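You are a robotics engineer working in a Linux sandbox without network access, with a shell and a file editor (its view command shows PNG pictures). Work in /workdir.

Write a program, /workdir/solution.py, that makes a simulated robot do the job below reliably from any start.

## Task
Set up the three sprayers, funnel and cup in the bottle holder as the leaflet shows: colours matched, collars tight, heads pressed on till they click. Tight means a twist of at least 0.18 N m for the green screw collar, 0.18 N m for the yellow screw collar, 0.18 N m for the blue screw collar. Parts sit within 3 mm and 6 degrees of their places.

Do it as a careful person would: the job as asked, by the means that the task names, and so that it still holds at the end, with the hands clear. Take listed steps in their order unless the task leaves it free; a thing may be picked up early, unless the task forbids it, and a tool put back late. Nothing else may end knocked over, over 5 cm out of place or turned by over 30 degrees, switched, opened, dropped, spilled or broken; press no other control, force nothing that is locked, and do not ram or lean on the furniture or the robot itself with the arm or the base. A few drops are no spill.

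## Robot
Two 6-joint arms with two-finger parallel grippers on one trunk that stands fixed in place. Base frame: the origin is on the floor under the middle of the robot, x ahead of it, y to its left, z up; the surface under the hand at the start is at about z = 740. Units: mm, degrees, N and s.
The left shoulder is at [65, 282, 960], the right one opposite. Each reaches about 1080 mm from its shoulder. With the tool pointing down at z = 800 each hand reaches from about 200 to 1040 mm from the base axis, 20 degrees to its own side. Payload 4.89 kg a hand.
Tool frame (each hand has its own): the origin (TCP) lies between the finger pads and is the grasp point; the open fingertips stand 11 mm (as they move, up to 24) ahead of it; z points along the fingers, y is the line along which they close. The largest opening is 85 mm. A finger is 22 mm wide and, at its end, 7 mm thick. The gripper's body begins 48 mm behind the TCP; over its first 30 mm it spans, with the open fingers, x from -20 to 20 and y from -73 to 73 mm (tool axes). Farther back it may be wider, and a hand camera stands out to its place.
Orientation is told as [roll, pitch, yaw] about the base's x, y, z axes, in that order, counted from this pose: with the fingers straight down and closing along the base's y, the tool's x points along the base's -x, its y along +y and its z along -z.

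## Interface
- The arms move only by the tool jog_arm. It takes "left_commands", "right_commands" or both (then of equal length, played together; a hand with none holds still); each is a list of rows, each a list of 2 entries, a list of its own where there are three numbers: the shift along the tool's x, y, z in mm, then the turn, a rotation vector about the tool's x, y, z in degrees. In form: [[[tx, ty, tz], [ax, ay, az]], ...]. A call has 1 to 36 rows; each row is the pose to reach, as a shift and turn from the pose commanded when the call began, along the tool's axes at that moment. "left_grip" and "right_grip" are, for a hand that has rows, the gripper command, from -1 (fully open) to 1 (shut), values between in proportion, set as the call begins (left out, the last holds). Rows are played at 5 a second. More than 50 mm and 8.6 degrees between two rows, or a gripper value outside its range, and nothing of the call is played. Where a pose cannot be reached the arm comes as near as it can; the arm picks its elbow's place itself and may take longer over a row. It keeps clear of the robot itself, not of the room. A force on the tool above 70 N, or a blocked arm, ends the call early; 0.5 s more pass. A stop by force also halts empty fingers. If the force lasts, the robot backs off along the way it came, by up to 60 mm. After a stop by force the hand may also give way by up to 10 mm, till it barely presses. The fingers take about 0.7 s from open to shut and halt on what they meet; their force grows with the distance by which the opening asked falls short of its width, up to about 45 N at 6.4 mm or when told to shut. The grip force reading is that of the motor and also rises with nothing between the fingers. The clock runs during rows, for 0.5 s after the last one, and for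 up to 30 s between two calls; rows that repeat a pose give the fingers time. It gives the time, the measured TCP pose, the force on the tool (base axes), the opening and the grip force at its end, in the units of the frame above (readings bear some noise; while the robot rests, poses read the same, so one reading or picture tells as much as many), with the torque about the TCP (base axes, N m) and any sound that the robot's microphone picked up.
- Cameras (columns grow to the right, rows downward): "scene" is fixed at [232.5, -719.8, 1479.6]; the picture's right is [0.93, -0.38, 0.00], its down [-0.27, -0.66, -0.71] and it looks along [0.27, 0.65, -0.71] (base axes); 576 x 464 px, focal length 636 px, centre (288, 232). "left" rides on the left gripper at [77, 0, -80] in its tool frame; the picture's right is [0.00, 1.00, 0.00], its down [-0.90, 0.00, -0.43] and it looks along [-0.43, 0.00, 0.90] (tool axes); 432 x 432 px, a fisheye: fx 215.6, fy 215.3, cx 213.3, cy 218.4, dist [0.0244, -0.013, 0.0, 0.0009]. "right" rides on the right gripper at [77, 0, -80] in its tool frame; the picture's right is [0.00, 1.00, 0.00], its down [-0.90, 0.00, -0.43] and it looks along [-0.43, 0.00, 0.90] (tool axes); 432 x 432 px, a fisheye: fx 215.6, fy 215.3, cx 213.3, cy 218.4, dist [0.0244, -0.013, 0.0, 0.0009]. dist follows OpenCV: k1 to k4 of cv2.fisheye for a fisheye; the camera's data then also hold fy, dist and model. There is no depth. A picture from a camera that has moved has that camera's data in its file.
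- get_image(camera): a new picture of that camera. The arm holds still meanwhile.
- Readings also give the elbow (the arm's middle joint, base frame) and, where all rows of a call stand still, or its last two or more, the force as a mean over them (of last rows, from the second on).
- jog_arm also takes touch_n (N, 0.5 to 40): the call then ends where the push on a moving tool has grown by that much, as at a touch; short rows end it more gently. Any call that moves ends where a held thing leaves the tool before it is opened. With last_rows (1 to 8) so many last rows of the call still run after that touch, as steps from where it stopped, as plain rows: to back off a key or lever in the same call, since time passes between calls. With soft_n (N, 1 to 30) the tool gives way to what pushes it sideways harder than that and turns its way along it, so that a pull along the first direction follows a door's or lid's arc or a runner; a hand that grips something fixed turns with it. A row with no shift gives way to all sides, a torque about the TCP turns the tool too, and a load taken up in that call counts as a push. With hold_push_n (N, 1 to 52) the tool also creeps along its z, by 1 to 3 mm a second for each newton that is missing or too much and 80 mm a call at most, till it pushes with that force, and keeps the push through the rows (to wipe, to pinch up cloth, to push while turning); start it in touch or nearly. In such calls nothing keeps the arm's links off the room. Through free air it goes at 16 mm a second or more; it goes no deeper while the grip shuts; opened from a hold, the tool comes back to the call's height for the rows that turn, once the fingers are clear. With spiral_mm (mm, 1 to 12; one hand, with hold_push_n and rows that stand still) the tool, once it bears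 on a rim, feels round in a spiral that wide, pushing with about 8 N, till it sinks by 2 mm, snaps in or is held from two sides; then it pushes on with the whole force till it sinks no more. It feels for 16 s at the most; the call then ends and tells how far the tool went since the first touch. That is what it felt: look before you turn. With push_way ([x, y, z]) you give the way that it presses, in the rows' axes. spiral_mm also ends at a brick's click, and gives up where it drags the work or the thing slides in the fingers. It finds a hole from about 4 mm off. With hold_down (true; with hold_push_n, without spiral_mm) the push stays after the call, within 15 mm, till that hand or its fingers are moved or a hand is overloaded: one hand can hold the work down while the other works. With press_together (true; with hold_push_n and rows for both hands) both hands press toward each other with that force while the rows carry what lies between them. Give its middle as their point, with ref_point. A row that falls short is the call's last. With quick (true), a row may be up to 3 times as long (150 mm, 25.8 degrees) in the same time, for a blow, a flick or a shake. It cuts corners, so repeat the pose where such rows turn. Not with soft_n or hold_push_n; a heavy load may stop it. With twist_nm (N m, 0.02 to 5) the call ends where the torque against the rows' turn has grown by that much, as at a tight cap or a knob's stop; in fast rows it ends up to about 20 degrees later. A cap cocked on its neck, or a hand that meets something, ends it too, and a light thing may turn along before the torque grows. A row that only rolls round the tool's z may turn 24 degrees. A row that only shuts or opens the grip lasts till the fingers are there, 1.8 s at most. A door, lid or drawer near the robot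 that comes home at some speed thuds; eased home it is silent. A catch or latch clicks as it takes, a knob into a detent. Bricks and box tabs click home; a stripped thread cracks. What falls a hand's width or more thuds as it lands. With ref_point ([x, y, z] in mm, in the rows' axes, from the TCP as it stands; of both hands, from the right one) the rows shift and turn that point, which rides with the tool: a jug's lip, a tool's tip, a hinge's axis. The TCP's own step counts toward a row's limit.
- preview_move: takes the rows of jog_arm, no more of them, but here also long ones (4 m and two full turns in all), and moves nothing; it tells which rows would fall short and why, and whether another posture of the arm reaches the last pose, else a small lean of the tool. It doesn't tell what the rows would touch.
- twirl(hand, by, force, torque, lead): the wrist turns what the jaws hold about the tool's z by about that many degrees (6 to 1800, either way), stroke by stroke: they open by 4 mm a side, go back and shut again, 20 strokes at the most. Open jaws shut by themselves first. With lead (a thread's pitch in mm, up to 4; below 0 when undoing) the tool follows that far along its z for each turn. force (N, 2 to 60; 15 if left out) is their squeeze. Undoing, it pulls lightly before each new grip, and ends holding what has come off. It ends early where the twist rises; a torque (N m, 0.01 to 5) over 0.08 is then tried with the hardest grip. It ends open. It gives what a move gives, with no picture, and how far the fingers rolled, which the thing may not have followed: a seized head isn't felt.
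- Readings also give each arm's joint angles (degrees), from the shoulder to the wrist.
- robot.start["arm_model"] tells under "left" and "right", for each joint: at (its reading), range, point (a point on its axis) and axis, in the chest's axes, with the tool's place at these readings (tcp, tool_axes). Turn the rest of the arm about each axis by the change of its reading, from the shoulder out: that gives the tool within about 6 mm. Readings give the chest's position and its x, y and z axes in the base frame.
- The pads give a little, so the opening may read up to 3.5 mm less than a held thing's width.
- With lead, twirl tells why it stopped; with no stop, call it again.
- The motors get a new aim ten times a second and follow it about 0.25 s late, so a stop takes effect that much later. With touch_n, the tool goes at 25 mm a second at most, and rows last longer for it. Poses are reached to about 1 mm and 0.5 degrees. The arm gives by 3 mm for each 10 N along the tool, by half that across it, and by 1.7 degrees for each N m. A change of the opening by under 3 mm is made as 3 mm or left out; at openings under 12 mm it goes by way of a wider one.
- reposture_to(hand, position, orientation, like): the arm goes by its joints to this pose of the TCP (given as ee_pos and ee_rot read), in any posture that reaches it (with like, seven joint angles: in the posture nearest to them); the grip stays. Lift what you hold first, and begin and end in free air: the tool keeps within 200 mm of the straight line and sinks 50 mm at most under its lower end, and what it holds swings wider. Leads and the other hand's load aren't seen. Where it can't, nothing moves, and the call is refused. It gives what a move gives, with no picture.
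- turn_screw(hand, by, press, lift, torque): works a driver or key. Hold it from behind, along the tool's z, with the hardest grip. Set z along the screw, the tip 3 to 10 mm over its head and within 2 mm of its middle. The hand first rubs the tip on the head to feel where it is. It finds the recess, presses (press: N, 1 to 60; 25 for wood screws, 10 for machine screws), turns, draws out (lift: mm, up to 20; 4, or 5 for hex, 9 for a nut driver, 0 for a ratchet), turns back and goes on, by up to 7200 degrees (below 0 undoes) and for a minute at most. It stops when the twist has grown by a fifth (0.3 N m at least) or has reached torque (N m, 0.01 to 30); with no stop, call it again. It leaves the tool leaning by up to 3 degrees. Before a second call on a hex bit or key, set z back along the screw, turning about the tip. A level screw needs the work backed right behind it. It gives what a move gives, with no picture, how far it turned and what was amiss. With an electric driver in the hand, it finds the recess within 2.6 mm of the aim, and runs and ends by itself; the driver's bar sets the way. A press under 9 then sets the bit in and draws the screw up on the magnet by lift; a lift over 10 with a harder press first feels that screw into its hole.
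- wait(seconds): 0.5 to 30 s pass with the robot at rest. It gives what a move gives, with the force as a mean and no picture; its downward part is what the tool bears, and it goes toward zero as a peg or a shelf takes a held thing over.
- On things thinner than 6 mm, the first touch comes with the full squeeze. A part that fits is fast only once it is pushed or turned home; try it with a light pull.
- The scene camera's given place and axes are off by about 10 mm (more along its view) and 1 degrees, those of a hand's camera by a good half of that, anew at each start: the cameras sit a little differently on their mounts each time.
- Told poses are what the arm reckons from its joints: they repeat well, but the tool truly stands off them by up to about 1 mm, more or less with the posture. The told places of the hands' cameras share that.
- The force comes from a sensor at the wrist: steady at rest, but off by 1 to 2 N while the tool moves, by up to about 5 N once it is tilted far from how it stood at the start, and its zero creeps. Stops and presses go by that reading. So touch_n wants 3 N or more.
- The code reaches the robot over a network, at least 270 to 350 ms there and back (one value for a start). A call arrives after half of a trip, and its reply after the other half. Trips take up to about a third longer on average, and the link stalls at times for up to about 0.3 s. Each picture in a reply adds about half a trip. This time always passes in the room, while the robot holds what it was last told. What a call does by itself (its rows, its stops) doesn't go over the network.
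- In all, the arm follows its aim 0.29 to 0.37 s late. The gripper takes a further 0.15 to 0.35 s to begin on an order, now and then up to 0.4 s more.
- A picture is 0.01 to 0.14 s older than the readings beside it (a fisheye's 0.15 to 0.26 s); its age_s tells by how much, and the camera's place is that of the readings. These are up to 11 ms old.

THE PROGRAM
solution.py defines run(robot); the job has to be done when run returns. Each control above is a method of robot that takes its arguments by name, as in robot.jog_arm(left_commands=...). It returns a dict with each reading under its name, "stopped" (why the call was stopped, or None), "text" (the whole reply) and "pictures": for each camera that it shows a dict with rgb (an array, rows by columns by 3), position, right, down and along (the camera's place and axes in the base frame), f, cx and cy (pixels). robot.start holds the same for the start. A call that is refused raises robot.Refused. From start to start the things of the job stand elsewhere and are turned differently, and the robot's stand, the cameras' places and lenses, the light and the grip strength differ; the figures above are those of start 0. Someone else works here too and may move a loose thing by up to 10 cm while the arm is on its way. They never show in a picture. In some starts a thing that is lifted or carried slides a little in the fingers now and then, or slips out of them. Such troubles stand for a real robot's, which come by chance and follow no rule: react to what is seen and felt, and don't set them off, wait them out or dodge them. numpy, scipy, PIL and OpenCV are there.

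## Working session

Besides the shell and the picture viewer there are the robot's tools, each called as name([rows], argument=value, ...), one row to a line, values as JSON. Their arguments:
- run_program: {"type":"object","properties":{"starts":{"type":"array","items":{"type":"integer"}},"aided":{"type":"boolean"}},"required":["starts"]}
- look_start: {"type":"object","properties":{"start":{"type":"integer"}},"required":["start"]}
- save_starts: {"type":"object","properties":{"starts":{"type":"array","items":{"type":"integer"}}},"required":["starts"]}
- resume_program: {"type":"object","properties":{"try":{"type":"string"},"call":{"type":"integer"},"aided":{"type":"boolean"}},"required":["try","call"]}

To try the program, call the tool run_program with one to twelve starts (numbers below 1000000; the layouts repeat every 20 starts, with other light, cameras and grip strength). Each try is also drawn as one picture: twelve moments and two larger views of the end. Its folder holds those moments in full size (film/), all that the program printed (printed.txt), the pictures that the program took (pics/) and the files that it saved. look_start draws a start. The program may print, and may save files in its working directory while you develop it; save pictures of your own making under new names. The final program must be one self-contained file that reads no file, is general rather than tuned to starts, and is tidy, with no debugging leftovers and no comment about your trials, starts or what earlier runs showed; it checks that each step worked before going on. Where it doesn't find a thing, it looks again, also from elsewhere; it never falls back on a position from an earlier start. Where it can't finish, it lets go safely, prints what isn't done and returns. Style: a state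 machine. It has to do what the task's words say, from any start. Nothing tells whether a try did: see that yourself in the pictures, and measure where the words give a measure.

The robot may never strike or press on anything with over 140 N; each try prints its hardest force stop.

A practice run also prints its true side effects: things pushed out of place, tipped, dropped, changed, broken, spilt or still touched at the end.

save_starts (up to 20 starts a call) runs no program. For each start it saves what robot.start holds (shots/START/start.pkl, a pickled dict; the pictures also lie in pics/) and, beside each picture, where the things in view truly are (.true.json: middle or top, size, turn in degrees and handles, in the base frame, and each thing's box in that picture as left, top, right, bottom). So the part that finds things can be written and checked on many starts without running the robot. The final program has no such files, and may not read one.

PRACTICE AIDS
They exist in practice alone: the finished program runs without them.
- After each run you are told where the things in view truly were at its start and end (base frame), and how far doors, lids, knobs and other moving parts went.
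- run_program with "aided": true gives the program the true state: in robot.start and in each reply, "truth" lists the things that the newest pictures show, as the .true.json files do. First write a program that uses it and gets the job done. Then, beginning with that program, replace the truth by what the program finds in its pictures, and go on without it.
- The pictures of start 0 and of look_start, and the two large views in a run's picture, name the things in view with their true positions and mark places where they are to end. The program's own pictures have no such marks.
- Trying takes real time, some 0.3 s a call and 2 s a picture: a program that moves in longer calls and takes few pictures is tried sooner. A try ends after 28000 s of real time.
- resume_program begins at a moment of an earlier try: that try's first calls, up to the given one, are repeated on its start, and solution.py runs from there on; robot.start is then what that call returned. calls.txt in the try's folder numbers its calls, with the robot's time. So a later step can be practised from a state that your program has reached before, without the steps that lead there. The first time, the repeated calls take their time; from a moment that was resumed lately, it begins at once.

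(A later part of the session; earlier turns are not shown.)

```bash
cd /workdir && cat dev/src/30_vision.py dev/src/35_search.py
```

```text
# ---------------------------------------------------------------- cameras

CAMERA_MOUNT = frame((77, 0, -80), np.array([[0, -0.90328, -0.42905], [1, 0, 0], [0, -0.42905, 0.90328]]))
HUES = {GREEN: (205, 24), YELLOW: (279, 11), BLUE: (127, 22), RED: (353, 18), WOOD: (313, 14)}


def ramp(value, low, high):
    return np.clip((value - low) / (high - low), 0, 1)


def log_colour(rgb):
    """Red and blue against green, and brightness, as logarithms."""
    red, green, blue = np.moveaxis(np.log(np.maximum(rgb, 0) + 4.0), -1, 0)
    return np.stack([red - green, blue - green, (red + green + blue) / 3], axis=-1)


def hue_shares(tone):
    """How much each tone, taken against the table's, has each hue (last axis, 0 to 1)."""
    red, blue = tone[..., 0] + 0.02, tone[..., 1] - 0.04
    hue = np.degrees(np.arctan2(blue, red))
    vivid = ramp(np.hypot(red, blue), 0.14, 0.30) * ramp(tone[..., 2], -2.6, -2.1)
    return np.stack([vivid * ramp(np.abs(wrap(hue - middle)), width + 8, width) for middle, width in HUES.values()], -1)


def colour_level(tone, colour):
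    """A level that falls by 1 or more from a thing of this colour to what lies around it."""
    if colour == DARK:
        return -2.0 * tone[..., 2]
    if colour == WHITE:
        return 2.5 * tone[..., 2] - 3.0 * np.hypot(tone[..., 0] + 0.03, tone[..., 1] - 0.08)
    along, across = np.moveaxis(tone[..., :2] @ turn(HUES[colour][0] * Z)[:2, :2], -1, 0)
    return np.clip(6.0 * (along - np.abs(across)), -1.0, None)


@dataclass
class Camera:
    """What has been learnt about one hand's camera."""
    correction: np.ndarray = field(default_factory=frame)
    table_tint: np.ndarray = field(default_factory=lambda: np.zeros(2))
    margin: float = 7.0


class View:
    """One picture from a hand's fisheye camera."""

    def __init__(self, picture, camera, opening):
        self.camera, self.opening = camera, int(round(opening))
        self.rgb = np.ascontiguousarray(picture["rgb"])
        u, _, vt = np.linalg.svd(np.column_stack([picture["right"], picture["down"], picture["along"]]))
        self.told = frame(picture["position"], u @ vt)
        self.tool = self.told @ invert(CAMERA_MOUNT)
        self.focal = np.array([picture["f"], picture["fy"]])
        self.middle = np.array([picture["cx"], picture["cy"]])
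        self.distortion = np.append(np.asarray(picture["dist"])[::-1], 1.0)

    @property
    def pose(self):
        return self.told @ self.camera.correction

    @property
    def eye(self):
        return self.pose[:3, 3]

    def project(self, points):
        local = apply(invert(self.pose), points)
        across = np.hypot(local[..., 0], local[..., 1]) + 1e-9
        angle = np.arctan2(across, local[..., 2])
        bent = angle * np.polyval(self.distortion, np.minimum(angle, 1.5) ** 2)
        return (self.middle + self.focal * local[..., :2] * (bent / across)[..., None]).astype(np.float32)

    def rays(self):
        """The camera-frame ray through every fourth pixel."""
        height, width = self.rgb.shape[:2]
        spot = (np.stack(np.meshgrid(np.arange(1.5, width, 4), np.arange(1.5, height, 4)), -1) - self.middle) / self.focal
        bent = angle = np.linalg.norm(spot, axis=-1, keepdims=True)
        for _ in range(5):
            angle = bent / np.polyval(self.distortion, angle ** 2)
        return np.concatenate([unit(spot) * np.sin(angle), np.cos(angle)], axis=-1)

    def clear(self):
        """1 where the picture shows the room, 0 on the hand and outside the lens's circle."""
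        mount = CAMERA_MOUNT @ self.camera.correction
        rays = self.rays.reshape(-1, 3) @ mount[:3, :3].T
        depth, _ = hand_shape(self.opening).cast(mount[:3, 3] + 45 * rays, rays, self.camera.margin)
        clear = np.isinf(depth).reshape(self.rays.shape[:2]) & (self.rays[..., 2] > 0.53)
        return cv2.resize(clear.astype(np.float32), self.rgb.shape[1::-1], interpolation=cv2.INTER_LINEAR)

    def in_frame(self, pixels):
        size = np.array(self.rgb.shape[1::-1])
        inside = np.all((pixels > 3) & (pixels < size - 4), axis=-1)
        return inside & (np.linalg.norm((pixels - self.middle) / self.focal, axis=-1) < 1.03)

    def shows(self, point):
        return bool(self.in_frame(self.project(point)) and self.past_hand(point[None])[0])

    def unhidden(self, points, others):
        """Which points lie in the picture, hidden neither by the hand nor by the other things."""
        keep = self.in_frame(self.project(points))
        if keep.any():
            keep[keep] = self.past_hand(points[keep])
        for thing in others:
            keep &= ~thing.blocks(self.eye, points)
        return keep

    def past_hand(self, points):
        """Which points the hand itself does not hide."""
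        to_tool = invert(self.tool)
        eye, local = apply(to_tool, self.eye), apply(to_tool, points)
        rays = unit(local - eye)
        depth, _ = hand_shape(self.opening).cast(eye + 45 * rays, rays, self.camera.margin)
        return depth + 45 > np.linalg.norm(local - eye, axis=1)

    def sample(self, image, pixels):
        return cv2.remap(image, pixels, None, cv2.INTER_LINEAR)

    def image(self):
        return self.rgb.astype(np.float32)

    def table_light(self):
        tone = log_colour(cv2.blur(self.image, (5, 5))[::4, ::4])
        alike = np.linalg.norm(tone[..., :2] - self.camera.table_tint, axis=-1) < 0.05
        light = tone[alike & (tone[..., 2] > 3.8), 2]
        return np.median(light) if len(light) > 50 else np.percentile(tone[..., 2], 85)

    def tone(self, rgb):
        return log_colour(rgb) - np.append(self.camera.table_tint, self.table_light).astype(np.float32)

    def shares(self):
        """Per pixel: the share of each colour, and last how clear the pixel is."""
        tone = self.tone(cv2.GaussianBlur(self.image, (0, 0), 0.8))
        hues = hue_shares(tone)
        around = cv2.medianBlur(np.clip(tone[..., 2] * 60 + 190, 0, 255).astype(np.uint8), 41)
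        lighter, pale = tone[..., 2] - (around - 190.0) / 60, ramp(np.hypot(tone[..., 0], tone[..., 1] - 0.06), 0.3, 0.15)
        shares = np.dstack([hues, pale * ramp(lighter, 0.03, 0.2), pale * ramp(lighter, -0.1, -0.5), np.ones_like(pale)])
        return (shares * self.clear()[..., None]).astype(np.float32)

    def bare(self):
        """1 where the picture shows the plain table."""
        tone = self.tone(cv2.GaussianBlur(self.image, (0, 0), 1.5))
        plain = (np.hypot(tone[..., 0], tone[..., 1]) < 0.06) & (np.hypot(*np.gradient(tone[..., 2])) < 0.025)
        return cv2.erode((plain & (tone[..., 2] > -1.0)) * self.clear(), np.ones((3, 3)))


def table_grid(xs, ys):
    return np.stack(np.meshgrid(xs, ys, [TABLE], indexing="ij"), -1)[:, :, 0]


def learn_table_tint(camera, views):
    """The commonest tint on the table's plane is the table's own, as this camera renders it."""
    grid = table_grid(np.arange(300, 800, 6), np.arange(-450, 450, 6))
    tones = np.vstack([log_colour(view.sample(cv2.blur(view.image, (5, 5)), pixels))[view.sample(view.clear(), pixels) == 1]
                       for view in views if view.camera is camera for pixels in [view.project(grid)]])
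    tints = tones[tones[:, 2] > np.percentile(tones[:, 2], 40), :2]
    camera.table_tint = np.median(tints, axis=0)
    for radius in (0.1, 0.05, 0.05):
        camera.table_tint = tints[np.linalg.norm(tints - camera.table_tint, axis=1) < radius].mean(axis=0)


@dataclass(eq=False)
class Thing:
    name: str
    shape: Shape
    pose: np.ndarray = None
    sides: int = 0
    missing: bool = True

    @property
    def middle(self):
        return apply(self.pose, self.shape.centre)

    def gap(self, points, limit):
        """The least distance of the points from this thing, up to limit."""
        near = points[np.sum((points - self.middle) ** 2, axis=1) < (self.shape.radius + limit) ** 2]
        return min(self.shape.gap(apply(invert(self.pose), near)).min(), limit) if len(near) else limit

    def blocks(self, eye, points):
        """Which points this thing hides from eye."""
        rays, to_here = unit(points - eye), self.middle - eye
        near = np.linalg.norm(np.cross(rays, to_here), axis=1) < self.shape.radius + 1
        if near.any():
            depth, _ = self.shape.cast(apply(invert(self.pose), eye), rays[near] @ self.pose[:3, :3], 0.7)
            near[near] = depth < np.linalg.norm(points[near] - eye, axis=1) - 3
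        return near


@dataclass
class Edges:
    """Outline points of a model, and how far out along their normals the picture has an edge."""
    points: np.ndarray
    normals: np.ndarray
    offsets: np.ndarray
    strengths: np.ndarray
    pixel: np.ndarray

    def weights(self, reach):
        miss = self.offsets / self.pixel / max(0.25 * reach, 0.5)
        return self.strengths / (1 + miss ** 2) ** 2 / (0.6 * self.pixel) ** 2

    def slopes(self, pivot):
        """How the offsets follow a shift (mm) and a turn about pivot (degrees)."""
        return np.hstack([self.normals, np.radians(np.cross(self.points - pivot, self.normals))])

    def hits(self):
        return ramp(self.strengths, 0.05, 0.4) * ramp(np.abs(self.offsets / self.pixel), 1.5, 0.7)


def find_edges(view, shape, pose, reach, others=()):
    """Searches the picture for the shape's outline, up to reach pixels from where it is expected."""
    eye = view.eye
    spacing = np.linalg.norm(apply(pose, shape.centre) - eye) / view.focal[0] * max(1.5, shape.radius / 30)
    points, normals, colours = shape.outline(apply(invert(pose), eye), spacing)
    points, normals = apply(pose, points), normals @ pose[:3, :3].T
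    keep = view.unhidden(points, others)
    points, normals, colours = points[keep], normals[keep], colours[keep]
    pixel = np.linalg.norm(points - eye, axis=1) / view.focal[0]
    if not len(points):
        return Edges(points, normals, pixel, pixel, pixel)

    steps = np.arange(-reach - 2, reach + 2.1, 0.5)
    probes = points[:, None] + normals[:, None] * (pixel[:, None] * steps)[..., None]
    rgb = ndimage.gaussian_filter1d(view.sample(view.image, view.project(probes)), 1.0, axis=1, mode="nearest")
    rows = np.arange(len(points))
    level = np.zeros(rgb.shape[:2])
    for colour in set(colours):
        level[colours == colour] = colour_level(view.tone(rgb[colours == colour]), colour)
    change = np.linalg.norm(rgb[:, 4:-2] - rgb[:, 2:-4], axis=2)
    fitting = np.clip(level[:, :-8] - level[:, 8:], 0, 1)
    peak = (change[:, 1:-1] >= change[:, :-2]) & (change[:, 1:-1] >= change[:, 2:])
    strength = peak * fitting * ramp(change[:, 1:-1], 1.5, 10)
    best = np.argmax(strength * change[:, 1:-1] ** 0.3 * np.exp(-0.5 * (steps[4:-4] / reach) ** 2), axis=1)
    before, at, after = (change[rows, best + k] for k in range(3))
    fine = np.clip(0.5 * (before - after) / np.minimum(before - 2 * at + after, -1e-6), -0.5, 0.5)
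    return Edges(points, normals, (steps[4 + best] + 0.5 * fine) * pixel, strength[rows, best], pixel)


def agreement(found):
    """The share of the outline's points that lie on an edge of the right colour."""
    hits = np.concatenate([edges.hits() for edges in found] + [np.zeros(8)])
    return float(hits.mean())


def colour_match(shape, pose, views, others):
    """The share of the shape's visible surface that has the right hue in the views, or none if it is white."""
    matches = [np.zeros(2)]
    for view in views:
        eye = apply(invert(pose), view.eye)
        rays = unit(shape.skin[::1 + len(shape.skin) // 150] - eye)
        depth, colours = shape.cast(eye, rays, -1.2)
        met = np.isfinite(depth)
        points, colours = apply(pose, eye + rays[met] * depth[met, None]), colours[met]
        keep = view.unhidden(points, others)
        if keep.any():
            hues = hue_shares(view.tone(view.sample(view.image, view.project(points[keep])[None])[0]))
            shares = np.column_stack([hues, 1 - hues.max(axis=1), 1 - hues.max(axis=1)])
            matches.append(shares[np.arange(len(shares)), colours[keep]])
    return float(np.concatenate(matches).mean())


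def fit_pose(shape, guess, views, spread, reaches, others=(), about=None):
    """Moves a shape onto its edges in the views.

    spread tells how far it may lie off the guess (mm, degrees), along and around the axes of the frame about.
    """
    about = frame(guess[:3, 3]) if about is None else about
    axes, stiffness = about[:3, :3], 1 / np.square(spread)
    pose, off = guess, np.zeros(6)
    for reach in reaches:
        found = [find_edges(view, shape, pose, reach, others) for view in views]
        matrix, pull = np.diag(stiffness), -stiffness * off
        for edges in found:
            slopes = (edges.slopes(apply(about, off[:3])).reshape(-1, 2, 3) @ axes).reshape(-1, 6)
            weights = edges.weights(reach)
            matrix = matrix + slopes.T @ (slopes * weights[:, None])
            pull = pull + slopes.T @ (weights * edges.offsets)
        off = off + np.linalg.solve(matrix, pull)
        pose = about @ frame(off[:3], turn(off[3:])) @ invert(about) @ guess
    return pose, found


def fit_cameras(views, holder):
    """Finds the holder's pose and the error of each camera's mount together; returns the pose and how well it fits."""
    cameras = list({id(view.camera): view.camera for view in views}.values())
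    spread = np.array([100, 100, 0.01, 0.003, 0.003, 30] + [5, 5, 10, 0.7, 0.7, 0.7] * len(cameras))
    for reach in (16, 16, 12, 12, 8, 8, 5, 3, 2, 2, 2):
        errors = [np.append(camera.correction[:3, 3], turn_vector(camera.correction[:3, :3])) for camera in cameras]
        matrix, pull = np.diag(1 / spread ** 2), -np.concatenate([np.zeros(6)] + errors) / spread ** 2
        found = [find_edges(view, HOLDER, holder, reach) for view in views]
        for view, edges in zip(views, found):
            slopes = np.zeros((len(edges.points), 1 + len(cameras), 6))
            slopes[:, 0] = edges.slopes(holder[:3, 3])
            own = 1 + [camera is view.camera for camera in cameras].index(True)
            slopes[:, own] = -(edges.slopes(view.eye).reshape(-1, 2, 3) @ view.pose[:3, :3]).reshape(-1, 6)
            slopes, weights = slopes.reshape(-1, len(spread)), edges.weights(reach)
            matrix += slopes.T @ (slopes * weights[:, None])
            pull += slopes.T @ (weights * edges.offsets)
        steps = np.linalg.solve(matrix, pull).reshape(-1, 6)
        holder = frame(holder[:3, 3] + steps[0, :3], turn(steps[0, 3:]) @ holder[:3, :3])
        for camera, step in zip(cameras, steps[1:]):
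            camera.correction = camera.correction @ frame(step[:3], turn(step[3:]))
    return holder, min(agreement([edges for view, edges in zip(views, found) if view.camera is camera])
                       for camera in cameras)


WORK_LOW, WORK_HIGH = np.array([220.0, -620.0]), np.array([1080.0, 620.0])


class ColourVolume:
    """How much each cell over a piece of the table has each colour, on average over the views."""

    CELL = 3.0
    LEVELS = (3, 8, 15, 22, 31, 40, 48, 56, 68, 80, 96, 118)

    def __init__(self, views, low, high):
        self.xs, self.ys = (np.arange(a, b, self.CELL) for a, b in zip(low, high))
        total = np.zeros((len(self.LEVELS), len(self.xs), len(self.ys), DARK + 2), np.float32)
        cells = table_grid(self.xs, self.ys)
        for view in views:
            shares = view.shares()
            for layer, level in zip(total, self.LEVELS):
                layer += view.sample(shares, view.project(cells + level * Z))
        self.shares = np.ascontiguousarray(np.moveaxis(total[..., :-1] / (total[..., -1:] + 0.2), -1, 0))

    def match(self, shape, rest):
        """For each cell, how well the shape, resting there, is filled and not surrounded by its colours."""
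        middle = apply(rest, shape.centre)
        steps = self.CELL * np.arange(-(shape.radius // self.CELL) - 4, shape.radius // self.CELL + 5)
        cells = np.stack(np.meshgrid(middle[0] + steps, middle[1] + steps, self.LEVELS, indexing="ij"), -1)
        local = apply(invert(rest), cells.reshape(-1, 3))
        near = np.all((local > shape.points.min(axis=0) - 12) & (local < shape.points.max(axis=0) + 12), axis=1)
        scores = []
        for colour in set(shape.colours) & set(HUES) or set(shape.colours):
            gaps = np.full(len(local), np.inf)
            gaps[near] = shape.gap(local[near], shape.colours == colour)
            inside, around = gaps < 0.5, (gaps > 3) & (gaps < 10)
            kernel = (inside / max(inside.sum(), 1) - around / around.sum()).reshape(cells.shape[:3]).astype(np.float32)
            scores.append(sum(cv2.filter2D(layer, -1, kernel[..., k], borderType=cv2.BORDER_CONSTANT)
                              for k, layer in enumerate(self.shares[colour]) if kernel[..., k].any()))
        return np.min(scores, axis=0)

    def candidates(self, shape, rests, places, each=1):
        """At each of the places that suit the shape's colours best, the poses in which it suits them best."""
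        scores = np.stack([self.match(shape, rest) for rest in rests])
        best = scores.max(axis=0)
        peaks = np.argwhere((best == ndimage.maximum_filter(best, 9)) & (best > max(0.3 * best.max(), 0.02)))
        poses = []
        for peak in sorted(peaks, key=lambda peak: -best[tuple(peak)])[:places]:
            low = np.maximum(peak - 6, 0)
            window = scores[:, low[0]:peak[0] + 7, low[1]:peak[1] + 7]
            for index in np.argsort(-window.max(axis=(1, 2)))[:each]:
                i, j = low + np.unravel_index(window[index].argmax(), window[index].shape)
                middle = apply(rests[index], shape.centre)
                poses.append(shifted(rests[index], (self.xs[i] - middle[0], self.ys[j] - middle[1], TABLE)))
        return poses


class BareTable:
    """Where the views show the plain table; whatever hides it from all of them may be in the way."""

    CELL = 4.0

    def __init__(self, views):
        self.cells = table_grid(np.arange(WORK_LOW[0], WORK_HIGH[0], self.CELL), np.arange(-700, 700, self.CELL))
        self.views, self.bare = views, [view.bare() for view in views]
        self.seen = sum(view.sample(view.clear(), view.project(self.cells)) for view in views)
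        self.votes = self.count(0)

    def count(self, height):
        return sum(view.sample(bare, view.project(self.cells + height * Z)) for view, bare in zip(self.views, self.bare))

    def leaflets(self, holder):
        """The poses of the leaflet behind the holder and of its neighbours: the bare table ends at their feet."""
        share = self.votes / (self.seen + 0.5)
        edge = np.roll(share, 3, axis=0) * (self.votes < 1.5) - 0.1 * (self.seen > 2)
        along = np.arange(-210, 211, self.CELL)[:, None] * Y

        def score(pose):
            at = (apply(pose, along) - self.cells[0, 0])[:, :2] / self.CELL
            return ndimage.map_coordinates(edge, at.T, order=1).sum()

        poses = []
        for sideways in (np.arange(-40, 41, 8), np.arange(430, 720, 12), -np.arange(430, 720, 12)):
            tried = [holder @ frame((x, y, 0), turn(yaw * Z))
                     for x in np.arange(100, 260, 4) for y in sideways for yaw in np.arange(-6, 7, 1.5)]
            best = max(tried, key=score)
            if score(best) > 8:
                poses.append(best)
        return poses


class Clutter:
    """The room that things of other jobs may take up, as distances on a grid."""

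    LAYER, TOP = 8.0, 280.0

    def __init__(self, table, known):
        self.origin = table.cells[0, 0]
        self.step = np.array([table.CELL, table.CELL, self.LAYER])
        hidden = (table.votes < 1.5) & (table.seen > 2.5)
        for thing in known:
            footprint = cv2.convexHull(self.index(apply(thing.pose, thing.shape.points))[:, 1::-1].astype(np.int32))
            covered = cv2.fillConvexPoly(np.zeros(hidden.shape, np.uint8), footprint, 1)
            hidden &= ndimage.distance_transform_edt(covered == 0) * table.CELL > 22
        layers = [ndimage.binary_opening(hidden, np.ones((7, 7)))]
        for height in np.arange(self.LAYER, self.TOP, self.LAYER):
            layers.append(layers[-1] & (table.count(height) < 1.5))
        taken = np.dstack(layers)
        self.distances = (ndimage.distance_transform_edt(~taken, self.step)
                          - ndimage.distance_transform_edt(taken, self.step)).astype(np.float32)

    def index(self, points):
        return (points - self.origin) / self.step

    def gap(self, points, limit):
        return min(ndimage.map_coordinates(self.distances, self.index(points).T, order=1, cval=limit).min(), limit)
```

```bash
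cd /workdir && cat dev/src/40_world.py
```

```text
# ---------------------------------------------------------------- what is known of the table

FOUND = 0.45


@dataclass(eq=False)
class Part(Thing):
    kind: Kind = None
    colour: int = None
    done: bool = False
    tries: int = 0

    @property
    def spot(self):
        """Its place in the holder, from above."""
        return {FUNNELS: FUNNEL_HOLE, CUPS: CUP_HOLE}.get(self.kind) or POCKETS[self.colour]


def make_parts():
    def coloured(kind, shape_of):
        return [Part(f"{name} {kind.name}", shape_of(colour), sides=kind.sides, kind=kind, colour=colour)
                for colour, name in COLOUR_NAMES.items()]

    return ([Part("funnel", FUNNEL, kind=FUNNELS), Part("cup", CUP, kind=CUPS)] + coloured(BOTTLES, bottle_shape)
            + coloured(RINGS, ring_shape) + coloured(TUBES, lambda colour: TUBE) + coloured(COLLARS, collar_shape)
            + coloured(HEADS, head_shape))


def spins(sides, height=0.0, step=15.0):
    """The upright poses, at this height, in which a thing with so many like sides looks different."""
    return [frame(height * Z, turn(yaw * Z)) for yaw in (np.arange(0, 360 / sides, step) if sides else [0])]


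def resting(shape, rotation, height=0.0):
    """The pose with this rotation whose middle is over the origin and whose lowest point is at this height."""
    middle = rotation @ shape.centre
    return frame((-middle[0], -middle[1], height - (shape.points @ rotation[2]).min()), rotation)


def tumbles(part, height):
    """Poses in which a part that has fallen may lie or lean."""
    if part.sides == 1:
        tilts = [turn(roll * X) @ turn(nod * Y) for roll in (30, 60, 90, 120, 180, 240, 270, 300, 330) for nod in (-15, 15)]
        tilts += [turn(vector) for vector in part.kind.lying]
    else:
        tilts = [turn(part.kind.lying[0])] + [turn(angle * Y) for angle in (20, 45, 65, 110, 135, 180)]
    step = 7.5 if part.shape.radius > 55 else 15.0
    return [resting(part.shape, spin[:3, :3] @ tilt, height) for tilt in tilts for spin in spins(1, step=step)]


def upright(pose):
    return angle_between(pose[:3, 2], Z) < 8


def nearest_views(views, point, count):
    return sorted((view for view in views if view.shows(point)), key=lambda view: np.linalg.norm(view.eye - point))[:count]


class World:
    def __init__(self):
        self.holder = Thing("holder", HOLDER, sides=1)
        self.rack = Thing("tube rack", RACK, sides=2)
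        self.stands = [self.rack, Thing("head stand", STAND, sides=2), Thing("funnel block", BLOCK, sides=4)]
        self.parts = make_parts()
        self.pegs, self.leaflets, self.clutter = [], [], None

    def things(self, *left_out):
        return [thing for thing in [self.holder] + self.stands + self.pegs + self.parts + self.leaflets
                if not thing.missing and thing not in left_out]

    def part(self, kind, colour):
        return next(part for part in self.parts if part.kind is kind and part.colour == colour)

    def seat(self, part):
        """The part's pose in the holder."""
        return self.holder.pose @ frame((*part.spot, part.kind.seat), turn(NOZZLE_HEADING * Z))

    def seated(self, part):
        """Whether the part is in its place, within 3 mm and 5 degrees; a collar may be screwed down from there."""
        seat = self.seat(part)
        across, up = np.linalg.norm((part.pose - seat)[:2, 3]), (part.pose - seat)[2, 3]
        off = wrap(heading(part.pose[:3, 0]) - heading(seat[:3, 0]), 360 / part.sides) if part.sides else 0
        lowest = TIGHT_COLLAR - part.kind.seat - 3 if part.kind is COLLARS else -3
        return across < 3 and lowest < up < 3 and max(abs(off), angle_between(part.pose[:3, 2], Z)) < 5

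    def blocker(self, part):
        """The stray part that takes up this part's place, if there is one."""
        points = apply(self.seat(part), part.shape.skin)
        return next((other for other in self.parts
                     if other is not part and not other.done and not other.missing and other.gap(points, 1) < 0), None)

    def sight_seat(self, part, view):
        """The middle of the part's place, going by where this view shows the thing that takes it."""
        if part.kind in (FUNNELS, CUPS, BOTTLES):
            base, spot = self.holder, part.spot
        else:
            base, spot = self.part(COLLARS if part.kind is HEADS else BOTTLES, part.colour), (0, 0)
        pose, _ = fit_pose(base.shape, base.pose, [view], (0.5, 0.5, 0.01, 0.01, 0.01, 0.05), (4, 2, 2), self.things(base))
        return np.append(apply(pose, (*spot, 0))[:2], TABLE + part.kind.seat)

    def support(self, point):
        """The height over the table of what would bear a thing that stands at this point."""
        local = apply(invert(self.holder.pose), point)[:2]
        if min(np.linalg.norm(local - spot) for spot in [*POCKETS.values(), CUP_HOLE, FUNNEL_HOLE]) < 14:
            return POCKET_FLOOR
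        tops = [thing.shape.points[:, 2].max() for thing in [self.holder] + self.stands[1:]
                if not thing.missing and thing.gap(np.array([[*point[:2], TABLE + 5]]), 1) < 0]
        return max(tops, default=0.0)

    def standing_guesses(self, thing, volume):
        """Upright poses that are worth a closer look."""
        if thing in self.stands:
            return volume.candidates(thing.shape, spins(thing.sides, step=7.5), 3)
        seats = [self.seat(part) for part in self.parts if part.kind is thing.kind and not part.done and thing.tries]
        if thing.kind is TUBES:
            return seats + [self.rack.pose @ frame(slot) for slot in RACK_SLOTS if not self.rack.missing]
        if thing.kind is HEADS:
            poses = volume.candidates(thing.shape, spins(1, PEG_HEIGHT), 3)
            return seats + poses + [turned(pose, 180 * Z, apply(pose, 7 * X)) for pose in poses]
        sign = CUP.only_marks([DARK]) if thing.kind is CUPS else thing.shape
        poses = volume.candidates(sign, spins(thing.sides) + spins(thing.sides, HOLDER_TOP), 6)
        return seats + [frame((*pose[:2, 3], TABLE + self.support(pose[:3, 3]))) @ spin
                        for pose in poses for spin in spins(thing.sides, step=30)]

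    def measure(self, thing, guess, views, loose, free=False):
        """The thing's pose near a guess, and how well it suits the views.

        loose is how far off the guess may be (mm); its height and lean are trusted unless free is set.
        """
        middle = apply(guess, thing.shape.centre)
        views = nearest_views(views, middle, 4)
        if not views:
            return guess, 0.0
        height, lean = (loose, 2 * loose) if free else (0.05 if len(views) < 3 else 0.3, 0.02)
        spread = (loose, loose, height, lean, lean, 2 * loose if thing.sides or not upright(guess) else 0.01)
        reach = np.clip(1.2 * loose * views[0].focal[0] / np.linalg.norm(views[0].eye - middle), 2, 10).round()
        others = self.things(thing)
        pose, found = fit_pose(thing.shape, guess, views, spread, (reach, reach // 2 + 1, 2, 2), others, frame(middle))
        return pose, agreement(found) * ramp(colour_match(thing.shape, pose, views, others), 0.2, 0.65)

    def vacant(self, thing, pose):
        """Whether no other thing is known to be there."""
        points = apply(pose, thing.shape.skin)
        return all(np.mean(other.shape.gap(apply(invert(other.pose), points)) < 1) < 0.4
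                   for other in self.things(thing, self.holder, *self.pegs) if other.gap(points, 1) < 1
                   and not (getattr(other, "done", False) and thing.kind in (RINGS, TUBES, COLLARS) and upright(pose)))

    def standing_matches(self, thing, views, volume):
        return [self.measure(thing, guess, views, 7) for guess in self.standing_guesses(thing, volume)
                if self.vacant(thing, guess)]

    def fallen_matches(self, part, views, volume):
        """Fits of a part that may lie in any way; one that leans has to fit clearly better than one that lies flat."""
        guesses = volume.candidates(part.shape, tumbles(part, 0) + tumbles(part, HOLDER_TOP)[::2], 4, 24 * (1 + part.sides % 4))
        fits = sorted((self.measure(part, guess, views, 7) for guess in guesses if self.vacant(part, guess)),
                      key=lambda fit: -fit[1])[:10]
        leaning = [self.measure(part, self.measure(part, pose, views, 6, True)[0], views, 3, True) for pose, _ in fits]
        return fits + [(pose, score - 0.07) for pose, score in leaning]

    def take_stock(self, views, low=WORK_LOW, high=WORK_HIGH, fallen=False):
        """Searches this piece of the table for what is missing; returns each thing's best match, found or not."""
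        volume, best = ColourVolume(views, np.maximum(low, WORK_LOW), np.minimum(high, WORK_HIGH)), {}
        for group in (self.stands, self.parts):
            matches = []
            for thing in (thing for thing in group if thing.missing):
                fits = self.standing_matches(thing, views, volume)
                if fallen and group is self.parts and max((score for _, score in fits), default=0) < 0.75:
                    fits += self.fallen_matches(thing, views, volume)
                matches += [(score, pose, thing) for pose, score in fits]
            for score, pose, thing in sorted(matches, key=lambda match: -match[0]):
                if thing not in best and self.vacant(thing, pose):
                    best[thing] = pose, score
                    if score > FOUND:
                        thing.pose, thing.missing = self.measure(thing, pose, views, 3)[0], False
        self.note_pegs()
        return best

    def note_pegs(self):
        """Each head that stands at the height of the pegs tells where one of them is."""
        for head in self.parts:
            if head.kind is HEADS and not head.missing and upright(head.pose) and abs(head.pose[2, 3] - TABLE - PEG_HEIGHT) < 3:
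                foot = np.append(head.pose[:2, 3], TABLE)
                self.pegs = [peg for peg in self.pegs if np.linalg.norm(peg.pose[:3, 3] - foot) > 40]
                self.pegs.append(Thing("peg", PEG, frame(foot), missing=False))

    def recheck(self, views):
        """Marks as missing whatever the views should show well and do not."""
        for thing in self.stands + self.parts:
            near = [] if thing.missing else [view for view in nearest_views(views, thing.middle, 4)
                                            if np.linalg.norm(view.eye - thing.middle) < 400]
            seen = sum(len(find_edges(view, thing.shape, thing.pose, 2, self.things(thing)).points) for view in near)
            if len(near) > 1 and seen > 80 and self.measure(thing, thing.pose, near, 3)[1] < 0.25:
                thing.missing, thing.done = True, False

    def map_clutter(self, views):
        table = BareTable(views)
        self.leaflets = [Thing("leaflet", LEAFLET, pose, missing=False) for pose in table.leaflets(self.holder.pose)]
        self.clutter = Clutter(table, self.things())

    def touches(self, points, *left_out):
        """Whether the points meet the table or a known thing."""
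        return min([points[:, 2].min() - TABLE] + [thing.gap(points, 1) for thing in self.things(*left_out)]) < 0.6

    def crowding(self, points, room, *left_out):
        """0 if the points keep this much room from everything, more if not, and inf if they are in a known thing."""
        gaps = np.array([points[:, 2].min() - TABLE] + [thing.gap(points, room) for thing in self.things(*left_out)])
        if gaps.min() < 0.6:
            return np.inf
        if self.clutter is not None:
            gaps = np.append(gaps, self.clutter.gap(points, room + 4) - 4)
        return float(3 * np.sum(np.clip(1 - gaps / room, 0, 3) ** 3))

    def free_spots(self, part):
        """A few places on the table, in front of the holder, that have the most room around them."""
        def room(spot):
            points = np.array([spot + 10 * Z, spot + 100 * Z])
            return min([self.clutter.gap(points, 130)] + [thing.gap(points, 130) for thing in self.things(part)])

        cells = table_grid(np.arange(410, 680, 20), np.arange(-300, 301, 20)).reshape(-1, 3)
        spots = []
        for cell in sorted(cells, key=lambda cell: 0.05 * np.linalg.norm(cell - part.middle) - room(cell)):
            if len(spots) < 4 and all(np.linalg.norm(cell - spot) > 90 for spot in spots):
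                spots.append(cell)
        return spots
```

```bash
cd /workdir && cat dev/src/50_arms.py dev/src/60_plan.py
```

```text
# ---------------------------------------------------------------- arms

DOWN = np.diag([-1.0, 1.0, -1.0])
WIDEST = 85.3
JOINT_HOUSING = 68 * unit(np.array([corner for corner in itertools.product((-1, 0, 1), repeat=3) if any(corner)]))


def tool_pose(position, yaw):
    """The pose of a tool that points straight down."""
    return frame(position, turn(yaw * Z) @ DOWN)


def lookout(point, yaw, distance, pitch):
    """The tool pose from which the camera has this point well in view."""
    rotation = turn(yaw * Z) @ turn(pitch * Y) @ DOWN
    return frame(point - rotation @ (CAMERA_MOUNT[:3, 3] + distance * np.array([-0.3, 0, 0.954])), rotation)


def distance_between(a, b):
    """How far two poses are apart, in mm and in degrees."""
    move = invert(a) @ b
    return np.array([np.linalg.norm(move[:3, 3]), np.linalg.norm(turn_vector(move[:3, :3]))])


class Arm:
    """One arm with its gripper and camera; keeps track of the pose that was last commanded."""

    def __init__(self, robot, side):
        self.robot, self.side, self.camera = robot, side, Camera()
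        self.sign = 1 if side == "left" else -1
        self.shoulder = np.array([60.0, 420.0 * self.sign, 960.0])
        self.rest = tool_pose((450, 450 * self.sign, 1100), 0)
        self.reply = robot.start
        self.aim = self.pose

    def read(self, name):
        return np.array(self.reply[f"{self.side}_{name}"], float)

    @property
    def pose(self):
        rotation = Rotation.from_euler("xyz", self.read("ee_rot"), degrees=True).as_matrix()
        return frame(self.read("ee_pos"), rotation @ DOWN)

    @property
    def opening(self):
        return float(self.read("opening"))

    def at(self, pose):
        return bool(np.all(distance_between(pose, self.pose) < (4, 2)))

    def wrist(self, position, axis):
        """For a tool at this position and along this axis: the way its last link points, and the two joints before it."""
        offset = position - 242 * axis - self.shoulder
        out = np.arctan2(offset[1], offset[0]) + self.sign * np.arcsin(134 / max(np.hypot(*offset[:2]), 134))
        side = np.array([-np.sin(out), np.cos(out), 0])
        link = unit(np.cross(axis, side))
        joint = self.shoulder + offset - 100 * link
        return link, joint, joint + 127 * self.sign * side

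    def roll(self, pose):
        """The angle of the last joint, from the middle of its range."""
        return -heading(-self.wrist(pose[:3, 3], pose[:3, 2])[0] @ pose[:3, :3] * (1, -1, 1))

    def strain(self, pose):
        """How awkward the pose is for this arm: near 0 if easy, inf if out of reach."""
        forearm = self.wrist(pose[:3, 3], pose[:3, 2])[2] - self.shoulder
        stretch, roll = np.linalg.norm(forearm), self.roll(pose)
        if stretch > 808 or np.hypot(*forearm[:2]) < 150 or forearm[0] < 40 or abs(roll) > 155:
            return np.inf
        return 0.1 * (roll / 150) ** 2 + 0.3 * ramp(stretch, 700, 808) + 0.3 * ramp(-self.sign * pose[1, 3], -100, 400)

    def body(self, pose, opening):
        """Points on the hand and wrist."""
        _, inner, outer = self.wrist(pose[:3, 3], pose[:3, 2])
        return np.vstack([apply(pose, hand_shape(int(opening)).skin)]
                         + [centre + JOINT_HOUSING for centre in (inner, (inner + outer) / 2, outer)])

    def between(self, start, goal, share):
        """A pose on the way from start to goal, along which the last joint turns evenly within its range."""
        position, axis = ((1 - share) * start[:3, column] + share * goal[:3, column] for column in (3, 2))
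        axis, roll = unit(axis), (1 - share) * self.roll(start) + share * self.roll(goal)
        x = -turn(-roll * axis) @ self.wrist(position, axis)[0]
        return frame(position, np.column_stack([x, np.cross(axis, x), axis]))

    def jog(self, poses, opening=None, **options):
        """Plays one call of rows; True if the tool got to the last one."""
        moves = [invert(self.aim) @ pose for pose in poses]
        rows = {f"{self.side}_commands": [[move[:3, 3].tolist(), turn_vector(move[:3, :3]).tolist()] for move in moves]}
        if opening is not None:
            rows[f"{self.side}_grip"] = float(np.clip(1 - 2 * opening / WIDEST, -1, 1))
        self.reply = self.robot.jog_arm(**rows, **options)
        arrived = not self.reply["stopped"] and self.at(poses[-1])
        if not arrived or "hold_push_n" in options:
            self.aim = self.pose
        else:
            free = not options and np.linalg.norm(moves[-1][:3, 3]) > 15
            self.aim = blend(poses[-1], self.pose, 0.6 * free)
        return arrived

    def go(self, *goals, step=40.0, opening=None, **options):
        """Moves through the goals in straight lines; True if the tool got to the last one."""
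        poses = []
        for start, goal in zip((self.aim,) + goals, goals):
            count = int(max(distance_between(start, goal) / (step, 6.5))) + 1
            poses += [blend(start, goal, k / count) for k in range(1, count + 1)]
        calls = np.array_split(np.array(poses), -(-len(poses) // 26))
        return all(self.jog(rows, opening, **options) for rows in calls)

    def grip(self, opening):
        self.jog([self.aim] * 2, opening)

    def push_down(self, force, **options):
        """Bears down with this force where the tool stands."""
        self.jog([self.aim] * 5, hold_push_n=force, push_way=(-self.aim[2, :3]).tolist(), **options)

    def twirl(self, by, **options):
        self.reply = self.robot.twirl(hand=self.side, by=by, **options)
        self.aim = self.pose

    def look(self):
        picture = self.robot.get_image(camera=self.side)["pictures"][self.side]
        return View(picture, self.camera, self.opening)


# ---------------------------------------------------------------- choosing grasps and routes

FINGER_ROOM, HOVER, STEEPEST = 15, 65.0, 56.0


@dataclass
class Place:
    """Somewhere to put a part."""
    poses: np.ndarray  # any of these will do
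    cost: float = 0.0
    depth: float = 0.0  # how far the part goes in
    final: bool = False


@dataclass
class Plan:
    """How a part is to be moved."""
    cost: float
    arm: Arm = None
    hold: Hold = None
    grasp: np.ndarray = None  # the tool's pose in the part's frame
    start: np.ndarray = None
    goal: np.ndarray = None
    place: Place = None

    @property
    def opening(self):
        return min(self.hold.width + FINGER_ROOM, WIDEST)


def likenesses(part, pose):
    """The poses in which the part looks as it does in this one."""
    if not part.sides and not upright(pose) and not upright(pose @ frame(rotation=DOWN)):
        pose = pose @ frame(rotation=turn(heading(pose[2, :3]) * Z))
    return np.array([pose @ spin for spin in spins(1, step=360 / part.sides if part.sides else 15.0)])


def final_place(world, part):
    return Place(likenesses(part, world.seat(part)), 0.0, part.kind.entry - part.kind.seat, True)


def places_between(world, part):
    """Where the part can be stood up, or at least laid down in the open, to be taken anew."""
    def around(rotation, yaws):
        return np.array([frame(spot) @ resting(part.shape, turn(yaw * Z) @ rotation) for spot in spots for yaw in yaws])

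    spots = world.free_spots(part)
    places = [Place(around(turn(side) @ spin[:3, :3], (135, 180, 225) if part.sides != 1 else range(0, 360, 45)), 7.0)
              for side in part.kind.lying for spin in spins(1, step=360 if part.sides == 1 else 180)]
    if part.kind.stands:
        places.append(Place(around(np.eye(3), range(0, 360, 15)), 3.0))
    pegs = [peg.pose @ spin for peg in world.pegs for spin in spins(1, PEG_HEIGHT)
            if not world.touches(apply(peg.pose @ spin, part.shape.skin), part, peg)] if part.kind is HEADS else []
    return places + [Place(np.array(pegs), 3.0, 12.0)] * bool(pegs)


def grasp_on(part, hold, pitch, poses):
    """The tool's pose on a part, so deep that its fingertips just clear what the part rests on in each of the poses.

    Returns the pose and how poor the grip is, or None if the pads would not cover the hold.
    """
    rotation = turn(hold.azimuth * Z) @ turn(pitch * Y) @ DOWN
    across, depth = (grid.ravel() for grid in np.meshgrid(np.arange(-7, 8), np.arange(hold.depth, 2.4, -0.5)))
    fits = np.ones(len(depth), bool)
    for pose in poses:
        up = pose[2, :3] @ rotation
        room = hold.depth if upright(pose) else pose[2, :3] @ hold.middle - (part.shape.points @ pose[2, :3]).min() - 1.2
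        fits &= 11 * abs(up[0]) - across * up[0] - depth * up[2] + (hold.width / 2 + 7) * abs(up[1]) <= room + 0.3
    if not fits.any():
        return None
    flaws = np.where(fits, (hold.depth - depth + 1.2 * np.abs(across)) / 12, np.inf)
    best = flaws.argmin()
    tool = frame(hold.middle + rotation @ (across[best], 0, depth[best] - finger_reach(hold.width)), rotation)
    clear = hand_shape(int(hold.width) + 4).gap(apply(invert(tool), part.shape.skin)).min() > 0
    return (tool, flaws[best]) if clear else None


def leans(poses, rotation):
    """For each pose of a part: how far from straight down a tool with this rotation on it points (inf if unfit)."""
    tools = poses[:, 2, :3] @ rotation
    angles = np.degrees(np.arccos(np.clip(-tools[:, 2], -1, 1)))
    return np.where((angles < STEEPEST) & (np.abs(tools[:, 1]) < 0.6), angles, np.inf)


def easiest(world, part, plan, poses, limit):
    """Of these poses of the part, the one to which the hand comes down most easily, and what that costs."""
    arm, best = plan.arm, (limit, None)
    costs = [lean / 30 + (max(arm.strain(pose @ plan.grasp), arm.strain(shifted(pose @ plan.grasp, 110 * Z)))
                          if lean / 30 < limit else np.inf) for pose, lean in zip(poses, leans(poses, plan.grasp[:3, :3]))]
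    for index in np.argsort(costs):
        if costs[index] >= best[0]:
            break
        body = arm.body(poses[index] @ plan.grasp, plan.opening)
        if not world.touches(body, part):
            cost = costs[index] + world.crowding(np.vstack([body + up * Z for up in (9, 25, 45, 75, 110)]), 10, part)
            best = min(best, (cost, poses[index]), key=lambda choice: choice[0])
    return best if best[1] is not None else (np.inf, None)


def plan_move(world, arms, part, places):
    """The cheapest way to take the part to one of the places; the tool leans only where it has to."""
    starts, options = likenesses(part, part.pose), []
    for place, (rank, hold), pitch in itertools.product(places, enumerate(part.kind.holds), range(-174, 181, 6)):
        rotation = turn(hold.azimuth * Z) @ turn(pitch * Y) @ DOWN
        ends = [(angles.min(), poses[angles.argmin()]) for poses in (starts, place.poses) for angles in [leans(poses, rotation)]]
        if np.isfinite(ends[0][0] + ends[1][0]) and (made := grasp_on(part, hold, pitch, [pose for _, pose in ends])):
            cost = place.cost + made[1] + 1.0 * (hold.middle != part.kind.holds[0].middle) + abs(ends[0][0] - ends[1][0]) / 100
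            options += [(cost + (ends[0][0] + ends[1][0]) / 30, Plan(cost, arm, hold, made[0], place=place)) for arm in arms]
    best = Plan(np.inf)
    for least, plan in sorted(options, key=lambda option: option[0]):
        if least >= best.cost:
            break
        taking, plan.start = easiest(world, part, plan, starts, best.cost - plan.cost)
        putting, plan.goal = easiest(world, part, plan, plan.place.poses, best.cost - plan.cost - taking)
        plan.cost += taking + putting
        best = min(best, plan, key=lambda plan: plan.cost)
    return best


def plan_route(world, arm, goal, load=None, held=None):
    """Waypoints up, across and down to the goal; a load goes no higher than it takes to pass everything with room to spare."""
    ends, best = [arm.aim, goal if load is None else shifted(goal, 20 * Z)], (np.inf, [])
    count = int(max(np.linalg.norm((goal - arm.aim)[:3, 3]) / 24, abs(arm.roll(goal) - arm.roll(arm.aim)) / 6,
                    distance_between(arm.aim, goal)[1] / 6)) + 2
    lowest = max(min(pose[2, 3] for pose in ends), TABLE + 170 if load is None else 0)
    for level in np.arange(lowest, max(lowest, 1100) + 1, 15):
        start, end = (shifted(pose, max(level - pose[2, 3], 0) * Z) for pose in ends)
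        way = [arm.between(start, end, share) for share in np.linspace(0, 1, count)]
        swept = [arm.body(pose, arm.opening)[::2] for pose in way]
        swept += [apply(pose @ held, load.shape.skin) for pose in way if load is not None]
        crowding = world.crowding(np.vstack(swept), 22, load)
        cost = min(crowding, 1e4 - level) + level / 300 + 1e4 * sum(np.isinf(arm.strain(pose)) for pose in way)
        best = min(best, (cost, way), key=lambda route: route[0])
        if crowding == 0:
            break
    return best[1] + [goal]
```

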